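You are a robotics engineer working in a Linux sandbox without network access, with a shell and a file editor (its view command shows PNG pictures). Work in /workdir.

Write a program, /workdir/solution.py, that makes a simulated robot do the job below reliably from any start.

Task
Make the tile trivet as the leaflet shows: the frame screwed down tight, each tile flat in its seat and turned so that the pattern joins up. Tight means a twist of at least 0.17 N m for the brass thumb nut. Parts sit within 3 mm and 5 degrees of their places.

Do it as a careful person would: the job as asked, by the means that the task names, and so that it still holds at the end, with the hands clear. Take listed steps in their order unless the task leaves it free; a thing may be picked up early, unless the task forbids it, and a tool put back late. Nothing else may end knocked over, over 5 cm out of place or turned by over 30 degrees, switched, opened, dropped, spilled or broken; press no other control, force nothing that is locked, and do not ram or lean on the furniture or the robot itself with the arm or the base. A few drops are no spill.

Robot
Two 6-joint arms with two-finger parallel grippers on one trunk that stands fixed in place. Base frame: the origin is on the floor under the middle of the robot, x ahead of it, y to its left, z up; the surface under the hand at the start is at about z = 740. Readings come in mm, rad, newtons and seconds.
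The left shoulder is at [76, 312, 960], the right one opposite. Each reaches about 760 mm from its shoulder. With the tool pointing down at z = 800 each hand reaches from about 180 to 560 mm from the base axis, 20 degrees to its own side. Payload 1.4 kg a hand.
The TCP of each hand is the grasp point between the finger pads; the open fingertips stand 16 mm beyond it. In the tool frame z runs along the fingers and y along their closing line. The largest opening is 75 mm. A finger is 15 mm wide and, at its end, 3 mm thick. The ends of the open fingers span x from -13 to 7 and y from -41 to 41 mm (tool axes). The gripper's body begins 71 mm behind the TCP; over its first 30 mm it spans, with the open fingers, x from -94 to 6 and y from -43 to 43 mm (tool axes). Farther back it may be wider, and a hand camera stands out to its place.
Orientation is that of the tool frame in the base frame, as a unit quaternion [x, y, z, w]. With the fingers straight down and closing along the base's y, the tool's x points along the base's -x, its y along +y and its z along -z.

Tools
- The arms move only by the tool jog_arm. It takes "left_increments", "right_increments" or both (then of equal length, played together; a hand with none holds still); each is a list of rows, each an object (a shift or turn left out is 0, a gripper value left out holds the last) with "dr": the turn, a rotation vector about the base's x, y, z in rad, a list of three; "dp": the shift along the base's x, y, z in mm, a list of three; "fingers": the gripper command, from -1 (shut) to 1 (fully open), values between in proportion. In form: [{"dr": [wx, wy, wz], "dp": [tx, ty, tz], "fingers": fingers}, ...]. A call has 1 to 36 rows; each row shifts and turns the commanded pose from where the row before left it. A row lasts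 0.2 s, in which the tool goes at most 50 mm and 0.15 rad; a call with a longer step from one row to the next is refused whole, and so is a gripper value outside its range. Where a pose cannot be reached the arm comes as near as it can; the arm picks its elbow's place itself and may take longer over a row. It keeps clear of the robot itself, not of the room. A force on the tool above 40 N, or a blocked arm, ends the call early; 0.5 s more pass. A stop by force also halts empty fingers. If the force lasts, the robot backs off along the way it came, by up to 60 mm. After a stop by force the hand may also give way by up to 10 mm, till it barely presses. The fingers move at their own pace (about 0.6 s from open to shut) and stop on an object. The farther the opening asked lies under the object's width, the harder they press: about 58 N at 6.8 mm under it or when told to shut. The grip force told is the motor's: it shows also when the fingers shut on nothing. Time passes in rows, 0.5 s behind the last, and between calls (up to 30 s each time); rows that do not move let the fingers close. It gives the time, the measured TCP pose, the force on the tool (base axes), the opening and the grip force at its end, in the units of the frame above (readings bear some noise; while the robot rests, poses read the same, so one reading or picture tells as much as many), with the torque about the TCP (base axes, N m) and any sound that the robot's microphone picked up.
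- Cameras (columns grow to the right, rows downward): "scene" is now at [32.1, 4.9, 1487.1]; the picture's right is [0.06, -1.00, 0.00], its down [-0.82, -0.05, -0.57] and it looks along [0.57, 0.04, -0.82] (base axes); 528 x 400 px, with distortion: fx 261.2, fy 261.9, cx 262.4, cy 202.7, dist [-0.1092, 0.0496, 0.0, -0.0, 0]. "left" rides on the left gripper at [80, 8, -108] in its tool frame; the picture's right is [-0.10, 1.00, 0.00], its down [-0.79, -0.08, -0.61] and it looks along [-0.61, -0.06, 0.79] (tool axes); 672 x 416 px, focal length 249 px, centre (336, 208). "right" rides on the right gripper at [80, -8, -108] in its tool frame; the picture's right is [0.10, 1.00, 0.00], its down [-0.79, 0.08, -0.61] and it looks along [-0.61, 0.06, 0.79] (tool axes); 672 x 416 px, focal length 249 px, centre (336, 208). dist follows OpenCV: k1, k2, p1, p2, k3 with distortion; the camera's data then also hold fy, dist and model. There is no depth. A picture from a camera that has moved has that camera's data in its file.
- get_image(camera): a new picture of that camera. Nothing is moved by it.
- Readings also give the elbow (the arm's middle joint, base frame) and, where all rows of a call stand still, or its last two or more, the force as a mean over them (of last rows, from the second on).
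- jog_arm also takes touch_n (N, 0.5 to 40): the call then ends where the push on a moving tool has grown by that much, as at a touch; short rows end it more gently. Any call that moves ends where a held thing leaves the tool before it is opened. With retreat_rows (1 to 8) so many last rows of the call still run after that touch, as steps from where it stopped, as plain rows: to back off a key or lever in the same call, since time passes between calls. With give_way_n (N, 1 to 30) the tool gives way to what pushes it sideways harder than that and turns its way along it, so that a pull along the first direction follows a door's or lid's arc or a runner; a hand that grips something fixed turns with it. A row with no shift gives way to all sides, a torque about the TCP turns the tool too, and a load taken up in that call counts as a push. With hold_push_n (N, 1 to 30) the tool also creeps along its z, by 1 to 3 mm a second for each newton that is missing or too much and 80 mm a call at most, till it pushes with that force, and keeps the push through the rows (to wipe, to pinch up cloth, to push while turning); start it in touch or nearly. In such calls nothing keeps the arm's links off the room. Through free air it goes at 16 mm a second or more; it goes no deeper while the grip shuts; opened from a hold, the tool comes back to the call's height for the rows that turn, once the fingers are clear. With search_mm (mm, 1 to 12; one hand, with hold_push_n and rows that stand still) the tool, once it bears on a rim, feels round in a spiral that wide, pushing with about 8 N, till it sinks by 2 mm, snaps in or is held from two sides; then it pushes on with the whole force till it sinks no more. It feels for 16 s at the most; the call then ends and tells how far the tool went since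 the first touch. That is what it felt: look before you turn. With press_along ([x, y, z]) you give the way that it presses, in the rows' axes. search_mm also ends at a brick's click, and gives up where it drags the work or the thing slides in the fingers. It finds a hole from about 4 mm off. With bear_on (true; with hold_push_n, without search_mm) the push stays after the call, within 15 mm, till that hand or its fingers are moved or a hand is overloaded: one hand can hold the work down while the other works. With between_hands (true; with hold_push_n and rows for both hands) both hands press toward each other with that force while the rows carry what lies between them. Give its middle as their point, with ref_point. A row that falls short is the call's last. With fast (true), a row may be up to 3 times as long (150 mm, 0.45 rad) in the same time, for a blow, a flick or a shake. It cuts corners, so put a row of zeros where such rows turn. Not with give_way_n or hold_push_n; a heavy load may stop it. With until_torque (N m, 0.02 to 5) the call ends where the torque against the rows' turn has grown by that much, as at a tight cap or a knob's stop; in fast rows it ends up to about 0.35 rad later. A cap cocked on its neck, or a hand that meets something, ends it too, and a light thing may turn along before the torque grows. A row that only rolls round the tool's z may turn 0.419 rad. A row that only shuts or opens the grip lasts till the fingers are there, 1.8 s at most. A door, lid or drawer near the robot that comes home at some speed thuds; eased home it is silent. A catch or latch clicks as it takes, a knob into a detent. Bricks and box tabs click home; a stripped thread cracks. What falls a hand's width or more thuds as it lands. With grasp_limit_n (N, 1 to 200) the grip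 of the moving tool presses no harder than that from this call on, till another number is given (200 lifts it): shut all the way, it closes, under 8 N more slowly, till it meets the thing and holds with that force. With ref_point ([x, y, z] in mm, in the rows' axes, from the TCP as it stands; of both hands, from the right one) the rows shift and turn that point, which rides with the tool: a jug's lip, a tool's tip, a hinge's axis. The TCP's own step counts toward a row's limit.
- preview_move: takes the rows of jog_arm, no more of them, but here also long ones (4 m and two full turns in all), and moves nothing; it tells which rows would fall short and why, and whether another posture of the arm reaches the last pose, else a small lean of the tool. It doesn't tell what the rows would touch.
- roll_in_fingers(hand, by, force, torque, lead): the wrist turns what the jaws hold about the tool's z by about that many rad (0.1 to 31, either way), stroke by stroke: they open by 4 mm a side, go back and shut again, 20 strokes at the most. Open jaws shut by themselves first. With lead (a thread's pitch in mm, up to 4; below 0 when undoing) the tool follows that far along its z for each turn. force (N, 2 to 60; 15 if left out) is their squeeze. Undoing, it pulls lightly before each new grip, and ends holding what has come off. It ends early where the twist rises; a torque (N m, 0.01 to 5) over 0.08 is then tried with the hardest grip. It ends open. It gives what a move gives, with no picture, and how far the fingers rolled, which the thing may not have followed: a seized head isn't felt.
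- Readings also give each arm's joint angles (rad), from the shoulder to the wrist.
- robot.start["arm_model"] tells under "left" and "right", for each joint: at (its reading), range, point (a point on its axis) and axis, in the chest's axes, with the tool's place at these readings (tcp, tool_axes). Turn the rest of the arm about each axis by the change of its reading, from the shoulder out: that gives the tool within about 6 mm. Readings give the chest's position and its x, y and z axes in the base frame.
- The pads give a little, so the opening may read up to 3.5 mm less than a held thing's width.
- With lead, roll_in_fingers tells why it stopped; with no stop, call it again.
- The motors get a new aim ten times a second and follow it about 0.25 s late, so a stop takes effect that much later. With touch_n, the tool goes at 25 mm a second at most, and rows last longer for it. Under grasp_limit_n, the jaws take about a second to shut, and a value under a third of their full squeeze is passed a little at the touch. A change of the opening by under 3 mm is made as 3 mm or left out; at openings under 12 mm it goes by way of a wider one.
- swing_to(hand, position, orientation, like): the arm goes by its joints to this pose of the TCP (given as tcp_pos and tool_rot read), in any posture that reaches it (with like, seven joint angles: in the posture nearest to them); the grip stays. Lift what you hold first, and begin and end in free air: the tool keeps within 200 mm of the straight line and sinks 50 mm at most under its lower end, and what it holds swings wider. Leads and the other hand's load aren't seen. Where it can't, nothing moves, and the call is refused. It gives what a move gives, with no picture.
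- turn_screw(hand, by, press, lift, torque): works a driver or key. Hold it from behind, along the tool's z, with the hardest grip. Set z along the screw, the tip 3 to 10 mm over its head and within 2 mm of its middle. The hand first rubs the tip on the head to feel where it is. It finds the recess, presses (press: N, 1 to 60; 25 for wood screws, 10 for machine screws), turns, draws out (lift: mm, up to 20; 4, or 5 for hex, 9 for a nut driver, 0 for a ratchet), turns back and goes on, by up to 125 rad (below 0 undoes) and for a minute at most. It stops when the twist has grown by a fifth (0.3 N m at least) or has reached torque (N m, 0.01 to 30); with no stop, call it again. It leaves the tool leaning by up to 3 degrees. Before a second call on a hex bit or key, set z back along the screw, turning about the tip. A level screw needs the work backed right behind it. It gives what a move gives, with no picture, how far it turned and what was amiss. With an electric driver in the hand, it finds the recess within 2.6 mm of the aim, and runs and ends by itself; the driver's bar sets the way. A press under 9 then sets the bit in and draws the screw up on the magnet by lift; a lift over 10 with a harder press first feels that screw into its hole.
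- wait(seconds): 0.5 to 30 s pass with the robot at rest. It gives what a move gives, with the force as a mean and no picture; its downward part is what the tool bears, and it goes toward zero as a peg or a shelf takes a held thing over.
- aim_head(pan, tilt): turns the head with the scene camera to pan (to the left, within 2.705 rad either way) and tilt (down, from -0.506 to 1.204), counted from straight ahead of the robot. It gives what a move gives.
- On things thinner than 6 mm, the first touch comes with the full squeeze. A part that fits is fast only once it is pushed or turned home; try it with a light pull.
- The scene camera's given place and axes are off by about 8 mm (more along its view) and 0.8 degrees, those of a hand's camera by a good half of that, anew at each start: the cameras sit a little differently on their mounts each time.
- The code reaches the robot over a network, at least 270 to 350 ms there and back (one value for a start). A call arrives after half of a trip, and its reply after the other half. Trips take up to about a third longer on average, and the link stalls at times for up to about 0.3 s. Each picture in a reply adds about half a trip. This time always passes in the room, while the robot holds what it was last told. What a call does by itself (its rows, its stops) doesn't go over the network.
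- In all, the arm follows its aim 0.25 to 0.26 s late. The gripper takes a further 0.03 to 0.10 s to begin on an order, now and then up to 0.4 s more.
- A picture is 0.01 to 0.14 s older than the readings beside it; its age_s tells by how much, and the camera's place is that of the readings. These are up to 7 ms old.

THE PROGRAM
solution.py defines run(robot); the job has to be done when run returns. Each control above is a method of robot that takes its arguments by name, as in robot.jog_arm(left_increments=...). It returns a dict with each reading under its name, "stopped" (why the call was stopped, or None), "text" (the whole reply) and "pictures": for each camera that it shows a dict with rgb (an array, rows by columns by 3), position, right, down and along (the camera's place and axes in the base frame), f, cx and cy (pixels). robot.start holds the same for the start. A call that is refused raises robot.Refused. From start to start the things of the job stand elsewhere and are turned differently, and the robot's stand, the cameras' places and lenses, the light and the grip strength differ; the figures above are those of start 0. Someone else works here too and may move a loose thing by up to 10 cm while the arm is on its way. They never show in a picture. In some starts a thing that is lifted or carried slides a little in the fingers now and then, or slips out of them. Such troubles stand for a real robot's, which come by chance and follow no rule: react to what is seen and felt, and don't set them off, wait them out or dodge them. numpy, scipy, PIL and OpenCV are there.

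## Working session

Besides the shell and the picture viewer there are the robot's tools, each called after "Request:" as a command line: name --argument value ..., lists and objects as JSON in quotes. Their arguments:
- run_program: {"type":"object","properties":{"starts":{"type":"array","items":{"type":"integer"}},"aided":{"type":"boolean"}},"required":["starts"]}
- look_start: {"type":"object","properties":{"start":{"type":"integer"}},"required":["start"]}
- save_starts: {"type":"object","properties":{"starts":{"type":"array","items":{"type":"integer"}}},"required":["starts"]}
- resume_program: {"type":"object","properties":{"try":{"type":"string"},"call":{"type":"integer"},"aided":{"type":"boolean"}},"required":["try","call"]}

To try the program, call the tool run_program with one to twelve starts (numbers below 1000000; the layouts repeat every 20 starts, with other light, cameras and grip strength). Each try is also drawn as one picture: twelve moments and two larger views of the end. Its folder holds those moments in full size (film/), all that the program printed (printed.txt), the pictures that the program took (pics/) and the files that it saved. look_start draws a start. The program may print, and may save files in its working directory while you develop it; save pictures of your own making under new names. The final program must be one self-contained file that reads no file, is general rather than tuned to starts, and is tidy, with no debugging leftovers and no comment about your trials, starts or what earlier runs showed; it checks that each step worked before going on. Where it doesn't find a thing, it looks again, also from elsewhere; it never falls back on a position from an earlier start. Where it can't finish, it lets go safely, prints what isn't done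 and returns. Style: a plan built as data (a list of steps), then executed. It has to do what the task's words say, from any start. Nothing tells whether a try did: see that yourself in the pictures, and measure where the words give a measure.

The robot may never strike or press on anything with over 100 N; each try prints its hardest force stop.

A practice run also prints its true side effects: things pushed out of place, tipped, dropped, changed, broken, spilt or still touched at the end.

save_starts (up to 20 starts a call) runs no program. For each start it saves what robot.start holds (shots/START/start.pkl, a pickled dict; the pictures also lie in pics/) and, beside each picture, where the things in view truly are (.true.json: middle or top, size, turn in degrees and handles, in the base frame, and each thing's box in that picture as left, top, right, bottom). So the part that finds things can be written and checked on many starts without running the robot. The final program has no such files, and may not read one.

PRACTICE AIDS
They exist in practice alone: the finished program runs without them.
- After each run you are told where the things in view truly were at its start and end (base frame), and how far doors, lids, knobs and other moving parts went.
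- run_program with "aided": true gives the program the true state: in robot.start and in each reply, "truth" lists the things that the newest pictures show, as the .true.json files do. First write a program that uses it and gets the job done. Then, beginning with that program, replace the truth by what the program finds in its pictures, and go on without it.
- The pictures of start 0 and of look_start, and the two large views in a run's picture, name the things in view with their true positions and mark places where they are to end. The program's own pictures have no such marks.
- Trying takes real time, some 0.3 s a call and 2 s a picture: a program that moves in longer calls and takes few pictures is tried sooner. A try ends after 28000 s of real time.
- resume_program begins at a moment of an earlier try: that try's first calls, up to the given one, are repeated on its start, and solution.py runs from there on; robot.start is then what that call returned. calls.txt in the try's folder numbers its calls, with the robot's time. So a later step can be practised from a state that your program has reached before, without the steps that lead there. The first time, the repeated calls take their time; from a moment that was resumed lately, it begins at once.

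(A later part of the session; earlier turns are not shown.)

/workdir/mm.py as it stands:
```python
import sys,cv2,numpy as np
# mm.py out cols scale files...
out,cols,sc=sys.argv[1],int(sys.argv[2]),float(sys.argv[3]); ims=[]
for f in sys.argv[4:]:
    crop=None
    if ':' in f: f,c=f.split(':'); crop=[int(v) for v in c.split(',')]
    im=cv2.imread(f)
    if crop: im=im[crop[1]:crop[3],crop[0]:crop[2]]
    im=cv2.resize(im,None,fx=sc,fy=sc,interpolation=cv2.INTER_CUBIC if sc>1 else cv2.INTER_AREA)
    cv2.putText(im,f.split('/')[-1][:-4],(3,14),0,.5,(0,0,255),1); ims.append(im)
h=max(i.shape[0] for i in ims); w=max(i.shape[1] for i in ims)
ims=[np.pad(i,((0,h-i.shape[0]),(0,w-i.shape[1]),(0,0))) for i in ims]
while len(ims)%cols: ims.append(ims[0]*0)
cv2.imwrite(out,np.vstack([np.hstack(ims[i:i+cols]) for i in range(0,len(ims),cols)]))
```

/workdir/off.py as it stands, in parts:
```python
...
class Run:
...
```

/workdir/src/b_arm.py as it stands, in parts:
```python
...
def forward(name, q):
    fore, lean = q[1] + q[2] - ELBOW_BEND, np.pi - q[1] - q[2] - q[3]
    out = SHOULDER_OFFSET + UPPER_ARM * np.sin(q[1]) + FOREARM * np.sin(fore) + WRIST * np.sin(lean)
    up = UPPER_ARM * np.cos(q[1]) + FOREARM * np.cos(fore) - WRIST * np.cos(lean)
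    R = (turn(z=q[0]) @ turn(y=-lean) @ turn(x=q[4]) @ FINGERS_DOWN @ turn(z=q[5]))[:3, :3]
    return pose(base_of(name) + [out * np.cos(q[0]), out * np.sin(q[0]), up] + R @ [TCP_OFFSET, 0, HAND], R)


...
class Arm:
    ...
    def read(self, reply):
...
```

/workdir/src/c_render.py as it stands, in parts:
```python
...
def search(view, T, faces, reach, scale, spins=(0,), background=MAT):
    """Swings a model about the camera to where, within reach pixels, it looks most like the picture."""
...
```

```bash
cd /workdir && cat off.py devlib.py hdr.py && ls runs | tail -15
```

```text
# offline access to a run's pictures
exec(open('/workdir/hdr.py').read())
import glob
class Run:
    def __init__(s,name):
        s.d=d=glob.glob(f'/workdir/runs/{name}')[0]; s.R=R=pickle.load(open(d+'/rec.pkl','rb'))
        files=sorted((f for f in glob.glob(d+'/pics/*.png') if not f.split('/')[-1].startswith('000')),key=lambda f:int(f.split('/')[-1].split('_')[0]))
        s.calls=[c for c in R['calls'] if isinstance(c[2],dict)]
        ns=[i+1 for i,c in enumerate(s.calls) if c[0]=='get_image']; s.F=dict(zip(ns,files[len(files)-len(ns):])); s.traces=R['traces']
    def view(s,n,t=None):
        c=s.calls[n-1]; p=dict(c[2]['pictures'][c[1]['camera']]); p['rgb']=cv2.imread(s.F[n])[...,::-1]
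        v=make_view(p)
        t=t or next((t for t in s.traces if t['n']==n),None)
        if t:
            v.camera=t['camera']; v.clear[BODY_ROW:]=False; fingers=np.zeros(v.clear.shape,np.uint8)
            for points in finger_points(t['opening']):
                cv2.fillConvexPoly(fingers,np.int32(np.rint(cv2.convexHull(np.float32(v.project(apply(inv(t['mount']),points)))))),1)
            v.clear&=cv2.dilate(fingers,np.ones((3,3)))==0
        return v
    def at(s,n): return {t['what']:t for t in s.traces if t['n']==n}

import pickle, time, traceback
np.set_printoptions(precision=1,suppress=True,linewidth=200)
class Rec:
    """dev only: records calls"""
    me=None
    def __init__(s,r): s.r=r; s.start=r.start; s.Refused=r.Refused; s.calls=[]; s.t=0; s.n=0; s.truth=r.start.get('truth'); s.lines=[]; s.traces=[]; s.moves=[]; Rec.me=s
    def __getattr__(s,name):
        def f(**k):
            try: o=getattr(s.r,name)(**k)
            except s.Refused as e: s.calls.append((name,k,str(e))); log('REFUSED',name,str(e)[:200]); raise
            s.n+=1; s.t=o.get('time_s',s.t)
            if o.get('pictures') and 'truth' in o: s.truth=o['truth']
            if o.get('stopped'): log('STOPPED',o['stopped'])
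            c=dict(o)
            if o.get('pictures'): c['pictures']={n:{a:b for a,b in p.items() if a!='rgb'} for n,p in o['pictures'].items()}
            s.calls.append((name,k,c))
            return o
        return f
    def save(s):
        open('log.txt','w').write('\n'.join(s.lines)+'\n')
        st=dict(s.start); st['pictures']={n:{a:b for a,b in p.items() if a!='rgb'} for n,p in st['pictures'].items()}
        pickle.dump(dict(start=st,calls=s.calls,traces=s.traces,moves=s.moves),open('rec.pkl','wb'))
def log(*a):
    r=Rec.me
    if r: r.lines.append(f'{r.n:4d} {r.t:5.0f} '+' '.join(str(x) for x in a))
def show(d):
    d=np.array(d,float); d[3:]/=DEG
    return '['+' '.join(f'{x:.1f}' for x in d[:3])+(' | '+' '.join(f'{x:.1f}' for x in d[3:]) if len(d)>3 else '')+']'
def trace(hand,view,what,f):
    r=Rec.me
    if r: r.traces.append(dict(n=r.n,hand=hand.name,what=what,T=f.T,cov=f.cov,agree=f.agree,px=None if f.points is None else view.project(apply(f.T,f.points)).astype(np.float16),hits=f.hits,q=hand.q,camera=view.camera,mount=hand.mount,opening=hand.opening))
    if f.agree<.6: log('  weak',what,round(f.agree,2),f.count)
def describe(m):
    if m.hand is None: return 'NONE'
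    t=m.grip.tool; side=np.arcsin(t[2,1])/DEG; lean=np.arctan2(-t[2,0],-t[2,2])/DEG
    return f"{m.hand.name} lean{lean:.0f} side{side:.0f} az{yaw_of(m.start@t@FINGERS_DOWN)/DEG:.0f} tip{apply(t,TIP)}"+(' rough' if m.grip.rough else '')+(' final' if m.final else f' to {m.end[:2,3]}')+f" cost{m.cost:.1f}"
_send=Arm.send
def _logged(self,c,*a,**k):
    q0=self.q.copy(); e=self.boost.copy(); _send(self,c,*a,**k)
    if Rec.me: Rec.me.moves.append((Rec.me.n,self.name,q0,np.array(c),self.q.copy(),e))
Arm.send=_logged
_run=run
def run(robot):
    r=Rec(robot); t0=time.process_time()
    try: (globals().get('experiment') or _run)(r)
    except Exception: log(traceback.format_exc()); print(traceback.format_exc()[-700:])
    finally: log('cpu',round(time.process_time()-t0)); r.save(); print('calls',r.n,'time',r.t,'cpu',round(time.process_time()-t0))
KINDS={k.name:k for k in (LIGHT_RAIL,DARK_RAIL,NUT)+TILES}
def checkpoint(job,tag=''):
    r=Rec.me; log('CHECKPOINT',r.n,tag)
    st=dict(board=job.board,scene_camera=job.scene_camera,parts=[(p.kind.name,p.T,p.seat.name if p.seat else None,p.failures,p.astray) for p in job.parts],
      hands=[dict({k:v for k,v in vars(h).items() if k not in('robot','reply','held','sightings')},held=job.parts.index(h.held) if h.held else None) for h in job.hands])
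    pickle.dump(st,open(f'state{r.n}.pkl','wb'))
def restore(job):
    import base64
    st=pickle.loads(base64.b64decode(STATE)); seats={s.name:s for s in SEATS}
    job.board,job.scene_camera=st['board'],st['scene_camera']
    job.parts=[Part(KINDS[k],T,seats.get(s),*f) for k,T,s,*f in st['parts']]; job.surveyed=True
    for h,d in zip(job.hands,st['hands']):
        vars(h).update(d); h.held=None if d['held'] is None else job.parts[d['held']]
def resumed(cls,robot):
    full=dict(FIRST); full.update({k:v for k,v in robot.start.items() if k!='pictures'}); robot.start=full
    for p in full['pictures'].values(): p['rgb']=np.zeros((4,4,3))
    job=cls(robot); restore(job); return job
def truth_near(T):
    r=Rec.me
    if not r or not r.truth or not any('base' not in t['name'] and 'board' not in t['name'] for t in r.truth): return ''
    t=min((t for t in r.truth if 'base' not in t['name'] and 'board' not in t['name']),key=lambda t:norm(np.array(t['centre'])-T[:3,3]+[8,8,0]))
    return f"true {t['name'][:6]} {t['centre']} yaw{t['yaw']} tilt{t['tilt']}"
import glob as _g
for _f in sorted(_g.glob('/workdir/src/*.py')): exec(compile(open(_f).read(),_f,'exec'))
import pickle,json,sys
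np.set_printoptions(precision=2,suppress=True,linewidth=170)
exec(compile(open('/workdir/devlib.py').read(),'/workdir/devlib.py','exec'))
030_start9
031_start11
031_start31
032_start41
032_start42
032_start43
032_start45
032_start46
032_start47
032_start48
032_start49
032_start50
032_start51
032_start52
032_start56
```

```bash
cd /workdir && cat > t10.py <<'EOF'
exec(open('/workdir/off.py').read())
import re
for d in sorted(glob.glob('/workdir/runs/032_*')):
    r=Run(d.split('/')[-1])
    mv={m[0]:m for m in r.R['moves']}
    for i,c in enumerate(r.calls):
        t=c[2].get('text','')
        if 'out of reach' in t or 'short' in t:
            n=i+1
            m=re.search(r'[^\n]*(out of reach|short)[^\n]*',t).group(0)
            hand='left' if 'left_increments' in c[1] else 'right'
            mm=mv.get(n)
            print(d[-2:],n,hand,m[:230])
            if mm is not None:
                print('     q0',mm[2].round(2),'cmd',mm[3][-1].round(2),'q',mm[4].round(2),'tcp',forward(hand,mm[3][-1])[:3,3].round(0))
EOF
python3 t10.py > o1.txt; wc o1.txt; head -c 14000 o1.txt
```

```text
  140  4300 20131 o1.txt
41 591 right right hand out of reach, approached as far as the arm can: row 15 (row 15: the arm would meet the robot's body; short by 9.0 mm and 0.0 rad)
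     q0 [-0.8 -0.1  1.8  1.2  0.1 -0.5] cmd [-0.7  0.1  2.6 -0.1 -0.   0. ] q [-0.7  0.   2.6 -0.  -0.  -0. ] tcp [ 277. -492.  804.]
41 593 right right hand out of reach, approached as far as the arm can: row 1 (row 1: the arm would meet the robot's body; short by 8.0 mm and 0.017 rad)
     q0 [-0.7  0.   2.6 -0.  -0.  -0. ] cmd [-0.7  0.2  2.6 -0.2 -0.  -0. ] q [-0.7  0.   2.6 -0.  -0.  -0. ] tcp [ 278. -507.  776.]
41 595 right right hand out of reach, approached as far as the arm can: row 7 (row 7: the arm would meet the robot's body; short by 4.0 mm and 0.0 rad)
     q0 [-0.7  0.   2.6 -0.  -0.  -0. ] cmd [-0.7  0.2  2.6 -0.2 -0.  -0. ] q [-0.7  0.   2.6  0.  -0.  -0. ] tcp [ 278. -506.  774.]
41 597 right right hand out of reach, approached as far as the arm can: row 7 (row 7: the arm would meet the robot's body; short by 5.0 mm and 0.0 rad)
     q0 [-0.7  0.   2.6  0.  -0.  -0. ] cmd [-0.8  0.3  2.6 -0.3 -0.  -0. ] q [-0.7 -0.   2.6  0.  -0.  -0. ] tcp [ 279. -508.  756.]
42 1026 right right hand out of reach, approached as far as the arm can: row 22 (row 22: the arm would meet the robot's body; short by 7.0 mm and 0.0 rad)
     q0 [0.2 0.9 1.6 1.2 0.1 0.2] cmd [ 0.4 -0.2  2.8  0.  -0.2  0.3] q [ 0.4 -0.2  2.8  0.1 -0.2  0.3] tcp [ 286. -230.  810.]
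42 1029 left left hand out of reach, approached as far as the arm can: row 33 (row 33: the arm would meet the robot's body; short by 18.0 mm and 0.035 rad)
42 1037 left left hand out of reach, approached as far as the arm can: row 22 (row 22: joint 4 at its end (1 is at the shoulder); short by 31.0 mm and 0.105 rad)
42 1038 left left hand out of reach, approached as far as the arm can: row 4 (row 4: joint 4 at its end (1 is at the shoulder); short by 13.0 mm and 0.017 rad)
     q0 [ 0.8  0.   1.6  1.3 -0.1  0.4] cmd [-1.4  1.3  0.7  1.   0.7  1.8] q [-0.6  1.1  0.4  1.3  0.4  1.3] tcp [ 278. -241.  812.]
42 1040 left left hand out of reach, approached as far as the arm can: row 1 (row 1: joint 4 at its end (1 is at the shoulder); short by 41.0 mm and 0.122 rad)
     q0 [-0.6  1.1  0.4  1.3  0.4  1.3] cmd [-0.6  1.1  0.4  1.3  0.4  1.3] q [-0.6  1.1  0.4  1.3  0.4  1.3] tcp [570.  75. 955.]
42 1046 right right hand out of reach, approached as far as the arm can: row 16 (row 16: the arm would meet the robot's body; short by 7.0 mm and 0.017 rad)
     q0 [-0.8 -0.1  1.8  1.2  0.1 -0.5] cmd [ 0.3 -0.3  2.5  0.7 -0.   0.1] q [ 0.2 -0.3  2.5  0.7  0.   0. ] tcp [ 236. -243.  864.]
42 1049 left left hand out of reach, approached as far as the arm can: row 33 (row 33: the arm would meet the robot's body; short by 14.0 mm and 0.035 rad)
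42 1052 left left hand out of reach, approached as far as the arm can: row 5 (row 5: the arm would meet the robot's body; short by 9.0 mm and 0.0 rad)
     q0 [-1.4  1.2  0.7  1.   0.7  1.8] cmd [-1.4  1.3  0.8  0.8  0.7  1.8] q [-1.4  1.2  0.7  0.9  0.7  1.8] tcp [ 272. -240.  786.]
42 1054 left left hand out of reach, approached as far as the arm can: row 9 (row 9: the arm would meet the robot's body; short by 4.0 mm and 0.0 rad)
     q0 [-1.4  1.2  0.7  0.9  0.7  1.8] cmd [-1.4  1.3  0.8  0.8  0.7  1.8] q [-1.4  1.3  0.8  0.9  0.7  1.8] tcp [ 272. -243.  780.]
42 1056 left left hand out of reach, approached as far as the arm can: row 9 (row 9: the arm would meet the robot's body; short by 6.0 mm and 0.017 rad)
     q0 [-1.4  1.3  0.8  0.9  0.7  1.8] cmd [-1.4  1.3  0.8  0.8  0.7  1.8] q [-1.3  1.3  0.8  0.8  0.7  1.8] tcp [ 271. -244.  764.]
42 1068 left left hand out of reach, approached as far as the arm can: row 33 (row 33: the arm would meet the robot's body; short by 16.0 mm and 0.035 rad)
42 1076 left left hand out of reach, approached as far as the arm can: row 19 (row 19: joint 4 at its end (1 is at the shoulder); short by 22.0 mm and 0.07 rad)
42 1077 left left hand out of reach, approached as far as the arm can: row 4 (row 4: joint 4 at its end (1 is at the shoulder); short by 13.0 mm and 0.017 rad)
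     q0 [ 0.8  0.   1.6  1.3 -0.1  0.4] cmd [-1.4  1.3  0.7  1.   0.6  1.8] q [-0.4  1.   0.4  1.3  0.3  1.1] tcp [ 278. -242.  813.]
42 1079 left left hand out of reach, approached as far as the arm can: row 1 (row 1: joint 4 at its end (1 is at the shoulder); short by 47.0 mm and 0.122 rad)
     q0 [-0.4  1.   0.4  1.3  0.3  1.1] cmd [-0.4  1.   0.4  1.3  0.3  1.1] q [-0.4  1.   0.4  1.3  0.3  1.1] tcp [599. 181. 987.]
42 1085 right right hand out of reach, approached as far as the arm can: row 16 (row 16: the arm would meet the robot's body; short by 9.0 mm and 0.017 rad)
     q0 [-0.8 -0.1  1.8  1.2  0.1 -0.5] cmd [ 0.3 -0.3  2.5  0.7 -0.   0.1] q [ 0.2 -0.3  2.5  0.7  0.   0. ] tcp [ 237. -243.  864.]
42 1098 left left hand out of reach, approached as far as the arm can: row 33 (row 33: the arm would meet the robot's body; short by 10.0 mm and 0.017 rad)
42 1101 left left hand out of reach, approached as far as the arm can: row 5 (row 5: the arm would meet the robot's body; short by 8.0 mm and 0.017 rad)
     q0 [-1.4  1.2  0.8  0.9  0.6  1.8] cmd [-1.4  1.4  0.7  0.9  0.6  1.8] q [-1.4  1.2  0.7  0.9  0.6  1.8] tcp [ 274. -243.  789.]
42 1103 left left hand out of reach, approached as far as the arm can: row 10 (row 10: the arm would meet the robot's body; short by 6.0 mm and 0.017 rad)
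     q0 [-1.4  1.2  0.7  0.9  0.6  1.8] cmd [-1.4  1.3  0.7  0.9  0.6  1.8] q [-1.4  1.2  0.7  0.9  0.6  1.8] tcp [ 273. -244.  788.]
42 1105 left left hand out of reach, approached as far as the arm can: row 13 (row 13: the arm would meet the robot's body; short by 6.0 mm and 0.017 rad)
     q0 [-1.4  1.2  0.7  0.9  0.6  1.8] cmd [-1.4  1.4  0.7  0.9  0.6  1.8] q [-1.4  1.3  0.7  0.9  0.6  1.8] tcp [ 272. -245.  768.]
42 1107 left left hand out of reach, approached as far as the arm can: row 9 (row 9: the arm would meet the robot's body; short by 6.0 mm and 0.017 rad)
     q0 [-1.4  1.3  0.7  0.9  0.6  1.8] cmd [-1.4  1.4  0.7  0.9  0.6  1.8] q [-1.4  1.3  0.7  0.9  0.6  1.8] tcp [ 272. -244.  768.]
42 1109 left left hand out of reach, approached as far as the arm can: row 9 (row 9: the arm would meet the robot's body; short by 6.0 mm and 0.017 rad)
     q0 [-1.4  1.3  0.7  0.9  0.6  1.8] cmd [-1.4  1.4  0.6  0.9  0.6  1.8] q [-1.4  1.3  0.7  0.9  0.6  1.8] tcp [ 272. -245.  769.]
42 1111 left left hand out of reach, approached as far as the arm can: row 7 (row 7: the arm would meet the robot's body; short by 4.0 mm and 0.0 rad)
     q0 [-1.4  1.3  0.7  0.9  0.6  1.8] cmd [-1.4  1.4  0.6  1.   0.6  1.8] q [-1.3  1.3  0.7  0.9  0.6  1.8] tcp [ 271. -245.  765.]
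42 1134 left left hand out of reach, approached as far as the arm can: row 27 (row 27: the arm would meet the robot's body; short by 9.0 mm and 0.052 rad)
     q0 [-0.5  0.3  1.9  0.7 -0.   0. ] cmd [-1.4  1.2  0.8  0.9  0.7  1.8] q [-1.4  1.1  0.9  0.9  0.7  1.6] tcp [ 275. -229.  812.]
46 1186 left left hand out of reach, approached as far as the arm can: row 4 (row 4: the arm would meet the robot's body; short by 4.0 mm and 0.0 rad)
     q0 [ 0.1 -0.   2.6  0.4  0.1 -0.3] cmd [ 0.2  0.1  2.6  0.2  0.1 -0.3] q [ 0.2  0.1  2.6  0.2  0.1 -0.3] tcp [268. 340. 774.]
46 1188 left left hand out of reach, approached as far as the arm can: row 1 (row 1: the arm would meet the robot's body; short by 7.0 mm and 0.017 rad)
     q0 [ 0.2  0.1  2.6  0.2  0.1 -0.3] cmd [ 0.2  0.1  2.6  0.2  0.1 -0.3] q [ 0.2  0.1  2.6  0.2  0.1 -0.3] tcp [267. 340. 772.]
46 1190 left left hand out of reach, approached as far as the arm can: row 1 (row 1: the arm would meet the robot's body; short by 6.0 mm and 0.017 rad)
     q0 [ 0.2  0.1  2.6  0.2  0.1 -0.3] cmd [ 0.2  0.2  2.6  0.1  0.1 -0.3] q [ 0.2  0.1  2.6  0.2  0.1 -0.3] tcp [268. 340. 759.]
46 1192 left left hand out of reach, approached as far as the arm can: row 4 (row 4: the arm would meet the robot's body; short by 3.0 mm and 0.0 rad)
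     q0 [ 0.2  0.1  2.6  0.2  0.1 -0.3] cmd [ 0.2  0.2  2.6  0.1  0.1 -0.3] q [ 0.2  0.1  2.6  0.2  0.1 -0.3] tcp [268. 340. 759.]
46 1194 left left hand out of reach, approached as far as the arm can: row 4 (row 4: the arm would meet the robot's body; short by 4.0 mm and 0.0 rad)
     q0 [ 0.2  0.1  2.6  0.2  0.1 -0.3] cmd [ 0.2  0.2  2.6  0.1  0.1 -0.3] q [ 0.2  0.1  2.6  0.2  0.1 -0.4] tcp [268. 340. 759.]
46 1196 left left hand out of reach, approached as far as the arm can: row 5 (row 5: the arm would meet the robot's body; short by 3.0 mm and 0.017 rad)
     q0 [ 0.2  0.1  2.6  0.2  0.1 -0.4] cmd [ 0.2  0.2  2.6  0.1  0.1 -0.3] q [ 0.2  0.1  2.6  0.2  0.1 -0.4] tcp [268. 340. 759.]
46 1208 left left hand out of reach, approached as far as the arm can: row 21 (row 21: the arm would meet the robot's body; short by 9.0 mm and 0.035 rad)
     q0 [ 0.1 -0.   2.5  0.5 -0.2  1.1] cmd [ 0.  -0.3  2.9  0.1  0.3 -0.5] q [ 0.  -0.4  2.9  0.2  0.3 -0.4] tcp [265. 334. 811.]
46 1212 left left hand out of reach, approached as far as the arm can: row 19 (row 19: the arm would meet the robot's body; short by 3.0 mm and 0.0 rad)
     q0 [ 0.1 -0.1  2.5  0.6 -0.2  1.1] cmd [ 0.  -0.3  2.9  0.1  0.3 -0.4] q [ 0.  -0.4  2.9  0.2  0.3 -0.5] tcp [265. 335. 811.]
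46 1214 left left hand out of reach, approached as far as the arm can: row 2 (row 2: the arm would meet the robot's body; short by 10.0 mm and 0.0 rad)
     q0 [ 0.  -0.4  2.9  0.2  0.3 -0.5] cmd [ 0.  -0.1  3.  -0.3  0.3 -0.4] q [ 0.  -0.4  2.9  0.2  0.3 -0.5] tcp [267. 337. 776.]
46 1220 left left hand out of reach, approached as far as the arm can: row 1 (row 1: the arm would meet the robot's body; short by 7.0 mm and 0.052 rad)
     q0 [ 0.  -0.7  2.8  0.5  0.3 -0.5] cmd [ 0.8 -0.1  1.8  1.2 -0.1  0.5] q [ 0.  -0.7  2.8  0.5  0.3 -0.5] tcp [ 247.  499. 1005.]
46 1222 left left hand out of reach, approached as far as the arm can: row 2 (row 2: the arm would meet the robot's body; short by 19.0 mm and 0.035 rad)
     q0 [ 0.  -0.7  2.8  0.5  0.3 -0.5] cmd [ 0.1  0.   2.5  0.5 -0.2  1.2] q [-0.4 -0.3  2.8  0.4  0.6 -0.8] tcp [273. 335. 809.]
46 1231 left left hand out of reach, approached as far as the arm can: row 10 (row 10: the arm would meet the robot's body; short by 6.0 mm and 0.0 rad)
     q0 [ 0.8 -0.1  1.8  1.2 -0.1  0.5] cmd [ 0.2 -0.4  2.6  0.8  0.   0.1] q [ 0.3 -0.4  2.4  0.9 -0.   0.2] tcp [205. 329. 867.]
46 1235 left left hand out of reach, approached as far as the arm can: row 2 (row 2: the arm is stretched; short by 10.0 mm and 0.017 rad)
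     q0 [-0.3  1.2  0.6  0.5  0.1 -0.1] cmd [-0.4  1.2  0.8  0.3 -0.   0. ] q [-0.3  1.3  0.3  0.5  0.1 -0.1] tcp [674.  73. 785.]
46 1237 left left hand out of reach, approached as far as the arm can: row 1 (row 1: the arm is stretched; short by 39.0 mm and 0.07 rad)
     q0 [-0.3  1.3  0.3  0.5  0.1 -0.1] cmd [-0.3  1.3  0.3  0.5  0.1 -0.1] q [-0.3  1.3  0.3  0.6  0.1 -0.1] tcp [731. 111. 918.]
49 63 left left hand out of reach, approached as far as the arm can: row 30 (row 30: the arm would meet the robot's body; short by 3.0 mm and 0.0 rad)
49 100 left left hand out of reach, approached as far as the arm can: row 2 (row 2: joint 4 at its end (1 is at the shoulder); short by 7.0 mm and 0.0 rad)
     q0 [ 0.4 -0.3  1.7  1.4 -0.1  0. ] cmd [ 0.5 -0.3  2.   1.2 -0.1  0.2] q [ 0.4 -0.2  1.5  1.5 -0.1 -0. ] tcp [ 231.  397. 1000.]
49 140 left left hand out of reach, approached as far as the arm can: row 1 (row 1: joint 4 at its end (1 is at the shoulder); short by 39.0 mm and 0.052 rad)
     q0 [ 0.4 -0.2  1.5  1.5 -0.1 -0. ] cmd [ 0.5 -0.3  2.   1.2 -0.1  0.2] q [ 0.3 -0.2  1.5  1.5 -0.1 -0. ] tcp [ 231.  397. 1000.]
49 177 left left hand out of reach, approached as far as the arm can: row 1 (row 1: joint 4 at its end (1 is at the shoulder); short by 39.0 mm and 0.035 rad)
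     q0 [ 0.3 -0.2  1.5  1.5 -0.1 -0. ] cmd [ 0.5 -0.3  2.   1.2 -0.1  0.2] q [ 0.3 -0.2  1.4  1.5 -0.1 -0. ] tcp [ 231.  397. 1000.]
49 239 left left hand out of reach, approached as far as the arm can: row 1 (row 1: joint 4 at its end (1 is at the shoulder); short by 40.0 mm and 0.035 rad)
     q0 [ 0.3 -0.2  1.4  1.5 -0.1 -0. ] cmd [ 0.5 -0.3  2.   1.2 -0.1  0.2] q [ 0.3 -0.2  1.4  1.5 -0.1 -0. ] tcp [ 231.  397. 1000.]
49 270 left left hand out of reach, approached as far as the arm can: row 1 (row 1: joint 4 at its end (1 is at the shoulder); short by 34.0 mm and 0.035 rad)
     q0 [ 0.3 -0.2  1.4  1.5 -0.1 -0. ] cmd [-0.6  1.2  0.8  0.5  0.6 -0.7] q [ 0.3 -0.2  1.4  1.5 -0.1 -0. ] tcp [620.  11. 814.]
49 1047 right right hand out of reach, approached as far as the arm can: row 19 (row 19: the arm would meet the robot's body; short by 8.0 mm and 0.017 rad)
     q0 [ 0.9  0.6  1.7  0.6  0.1 -0.7] cmd [ 1.   0.5  2.   0.3 -0.5  0.9] q [ 1.   0.5  1.9  0.4 -0.5  0.9] tcp [309.  19. 810.]
49 1049 right right hand out of reach, approached as far as the arm can: row 1 (row 1: the arm would meet the robot's body; short by 10.0 mm and 0.017 rad)
     q0 [ 1.   0.5  1.9  0.4 -0.5  0.9] cmd [ 1.   0.6  2.   0.2 -0.5  0.9] q [ 1.   0.5  1.9  0.4 -0.5  0.9] tcp [309.  19. 781.]
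49 1051 right right hand out of reach, approached as far as the arm can: row 6 (row 6: the arm would meet the robot's body; short by 5.0 mm and 0.0 rad)
     q0 [ 1.   0.5  1.9  0.4 -0.5  0.9] cmd [ 1.   0.6  2.   0.2 -0.5  0.9] q [ 1.   0.5  2.   0.4 -0.5  0.9] tcp [310.  20. 778.]
49 1053 right right hand out of reach, approached as far as the arm can: row 7 (row 7: the arm would meet the robot's body; short by 6.0 mm and 0.0 rad)
     q0 [ 1.   0.5  2.   0.4 -0.5  0.9] cmd [ 1.   0.6  2.   0.2 -0.5  0.9] q [ 1.   0.5  2.   0.4 -0.5  0.9] tcp [310.  19. 766.]
49 1055 right right hand out of reach, approached as far as the arm can: row 9 (row 9: the arm would meet the robot's body; short by 6.0 mm and 0.0 rad)
     q0 [ 1.   0.5  2.   0.4 -0.5  0.9] cmd [ 1.   0.6  2.   0.2 -0.5  0.9] q [ 1.   0.4  1.9  0.5 -0.5  0.9] tcp [310.  19. 765.]
49 1057 right rig
```

```bash
cd /workdir && tail -c 6200 o1.txt; python3 mm.py v/o.png 2 1.5 start0/pics/000_scene.png start0/pics/000_left.png start0/pics/000_right.png
```

```text
 1.   0.4  1.9  0.5 -0.5  0.9] tcp [310.  19. 765.]
49 1057 right right hand out of reach, approached as far as the arm can: row 9 (row 9: the arm would meet the robot's body; short by 4.0 mm and 0.0 rad)
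     q0 [ 1.   0.4  1.9  0.5 -0.5  0.9] cmd [ 1.   0.6  2.   0.2 -0.5  0.9] q [ 1.   0.4  2.   0.5 -0.5  0.9] tcp [310.  19. 765.]
49 1059 right right hand out of reach, approached as far as the arm can: row 12 (row 12: the arm would meet the robot's body; short by 5.0 mm and 0.0 rad)
     q0 [ 1.   0.4  2.   0.5 -0.5  0.9] cmd [ 1.   0.6  2.   0.2 -0.5  0.9] q [ 1.   0.4  2.   0.5 -0.5  0.9] tcp [310.  19. 766.]
49 1067 right right hand out of reach, approached as far as the arm can: row 27 (row 27: the arm would meet the robot's body; short by 9.0 mm and 0.017 rad)
     q0 [-0.8 -0.2  1.9  1.2  0.1 -0.5] cmd [ 1.1  0.5  2.1  0.2 -0.6  0.9] q [ 1.   0.4  2.   0.3 -0.6  0.9] tcp [309.  16. 809.]
49 1069 right right hand out of reach, approached as far as the arm can: row 4 (row 4: the arm would meet the robot's body; short by 10.0 mm and 0.0 rad)
     q0 [ 1.   0.4  2.   0.3 -0.6  0.9] cmd [ 1.1  0.5  2.1  0.1 -0.6  0.9] q [ 1.   0.5  2.1  0.2 -0.6  0.9] tcp [308.  19. 780.]
51 849 right right hand out of reach, approached as far as the arm can: row 16 (row 16: the arm would meet the robot's body; short by 5.0 mm and 0.087 rad)
     q0 [ 0.9  0.6  1.9  0.6  0.4 -1.5] cmd [ 1.3  1.   1.3  1.2 -0.6 -1. ] q [ 1.2  0.9  1.4  1.2 -0.4 -1.1] tcp [274.  24. 797.]
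51 851 right right hand out of reach, approached as far as the arm can: row 3 (row 3: the arm would meet the robot's body; short by 11.0 mm and 0.052 rad)
     q0 [ 1.2  0.9  1.4  1.2 -0.4 -1.1] cmd [ 1.3  1.1  1.3  1.1 -0.6 -1. ] q [ 1.2  0.9  1.4  1.1 -0.4 -1.1] tcp [270.  23. 768.]
51 873 right right hand out of reach, approached as far as the arm can: row 17 (row 17: the arm would meet the robot's body; short by 2.0 mm and 0.052 rad)
     q0 [ 0.9  0.5  1.9  0.5  0.1 -0.2] cmd [ 1.3  0.9  1.5  1.  -0.5 -1.1] q [ 1.2  0.8  1.6  1.  -0.4 -0.9] tcp [267.  18. 798.]
51 875 right right hand out of reach, approached as far as the arm can: row 6 (row 6: the arm would meet the robot's body; short by 7.0 mm and 0.035 rad)
     q0 [ 1.2  0.8  1.6  1.  -0.4 -0.9] cmd [ 1.3  1.   1.5  1.  -0.5 -1.1] q [ 1.2  0.8  1.6  1.  -0.4 -0.9] tcp [263.  17. 769.]
51 877 right right hand out of reach, approached as far as the arm can: row 11 (row 11: the arm would meet the robot's body; short by 4.0 mm and 0.017 rad)
     q0 [ 1.2  0.8  1.6  1.  -0.4 -0.9] cmd [ 1.3  1.   1.5  0.9 -0.5 -1.1] q [ 1.2  0.8  1.6  0.9 -0.4 -0.9] tcp [262.  15. 768.]
51 897 right right hand out of reach, approached as far as the arm can: row 17 (row 17: the arm would meet the robot's body; short by 2.0 mm and 0.052 rad)
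     q0 [ 0.9  0.5  1.9  0.5  0.1 -0.2] cmd [ 1.3  0.8  1.6  0.9 -0.5 -1.2] q [ 1.2  0.7  1.6  0.9 -0.3 -1. ] tcp [266.  19. 800.]
51 899 right right hand out of reach, approached as far as the arm can: row 6 (row 6: the arm would meet the robot's body; short by 4.0 mm and 0.017 rad)
     q0 [ 1.2  0.7  1.6  0.9 -0.3 -1. ] cmd [ 1.3  0.9  1.6  0.9 -0.4 -1.1] q [ 1.2  0.8  1.6  0.9 -0.3 -0.9] tcp [263.  18. 770.]
51 905 right right hand out of reach, approached as far as the arm can: row 6 (row 6: the arm would meet the robot's body; short by 3.0 mm and 0.017 rad)
     q0 [ 1.2  0.9  1.6  0.9 -0.4 -0.9] cmd [ 1.3  1.   1.5  0.9 -0.5 -1.1] q [ 1.2  0.9  1.6  0.9 -0.4 -0.9] tcp [263.  17. 753.]
51 907 right right hand out of reach, approached as far as the arm can: row 10 (row 10: the arm would meet the robot's body; short by 5.0 mm and 0.017 rad)
     q0 [ 1.2  0.9  1.6  0.9 -0.4 -0.9] cmd [ 1.3  1.   1.6  0.9 -0.5 -1.1] q [ 1.2  0.9  1.6  0.9 -0.4 -0.9] tcp [263.  17. 753.]
52 754 right right hand out of reach, approached as far as the arm can: row 1 (row 1: the arm would meet the robot's body; short by 4.0 mm and 0.035 rad)
     q0 [ 1.2  1.1  1.4  1.  -0.6 -0.9] cmd [ 1.2  1.1  1.4  1.  -0.6 -0.9] q [ 1.2  1.1  1.4  1.  -0.6 -0.9] tcp [285. -11. 761.]
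52 1279 left left hand out of reach, approached as far as the arm can: row 24 (row 24: the arm would meet the robot's body; short by 31.0 mm and 0.07 rad)
     q0 [-0.1  1.2  0.9  0.4  0.1 -0.2] cmd [-1.   0.6  2.1  0.   0.5 -0.9] q [-1.   0.4  2.1  0.2  0.5 -0.9] tcp [321. -12. 770.]
52 1281 left left hand out of reach, approached as far as the arm can: row 13 (row 13: the arm would meet the robot's body; short by 3.0 mm and 0.0 rad)
     q0 [-1.   0.4  2.1  0.2  0.5 -0.9] cmd [-1.   0.6  2.1  0.   0.5 -0.9] q [-1.   0.4  2.1  0.2  0.5 -0.9] tcp [321. -13. 761.]
52 1371 left left hand out of reach, approached as far as the arm can: row 1 (row 1: the arm would meet the robot's body; short by 5.0 mm and 0.0 rad)
     q0 [ 0.5  0.3  2.5  0.2 -0.1  0.4] cmd [ 0.5  0.3  2.5  0.2 -0.1  0.4] q [ 0.5  0.3  2.5  0.2 -0.1  0.4] tcp [291. 408. 761.]
52 1373 left left hand out of reach, approached as far as the arm can: row 1 (row 1: the arm would meet the robot's body; short by 5.0 mm and 0.017 rad)
     q0 [ 0.5  0.3  2.5  0.2 -0.1  0.4] cmd [ 0.5  0.3  2.5  0.2 -0.1  0.4] q [ 0.5  0.3  2.5  0.2 -0.1  0.4] tcp [291. 408. 760.]
52 1375 left left hand out of reach, approached as far as the arm can: row 1 (row 1: the arm would meet the robot's body; short by 7.0 mm and 0.017 rad)
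     q0 [ 0.5  0.3  2.5  0.2 -0.1  0.4] cmd [ 0.5  0.3  2.5  0.2 -0.1  0.4] q [ 0.5  0.3  2.5  0.2 -0.1  0.4] tcp [291. 409. 760.]
52 1377 left left hand out of reach, approached as far as the arm can: row 1 (row 1: the arm would meet the robot's body; short by 7.0 mm and 0.017 rad)
     q0 [ 0.5  0.3  2.5  0.2 -0.1  0.4] cmd [ 0.5  0.3  2.5  0.2 -0.1  0.4] q [ 0.5  0.3  2.5  0.2 -0.1  0.4] tcp [291. 409. 760.]
52 1379 left left hand out of reach, approached as far as the arm can: row 1 (row 1: the arm would meet the robot's body; short by 7.0 mm and 0.017 rad)
     q0 [ 0.5  0.3  2.5  0.2 -0.1  0.4] cmd [ 0.5  0.3  2.5  0.2 -0.1  0.4] q [ 0.5  0.3  2.5  0.2 -0.1  0.4] tcp [291. 408. 760.]
52 1482 left left hand out of reach, approached as far as the arm can: row 29 (row 29: the arm would meet the robot's body; short by 11.0 mm and 0.017 rad)
```

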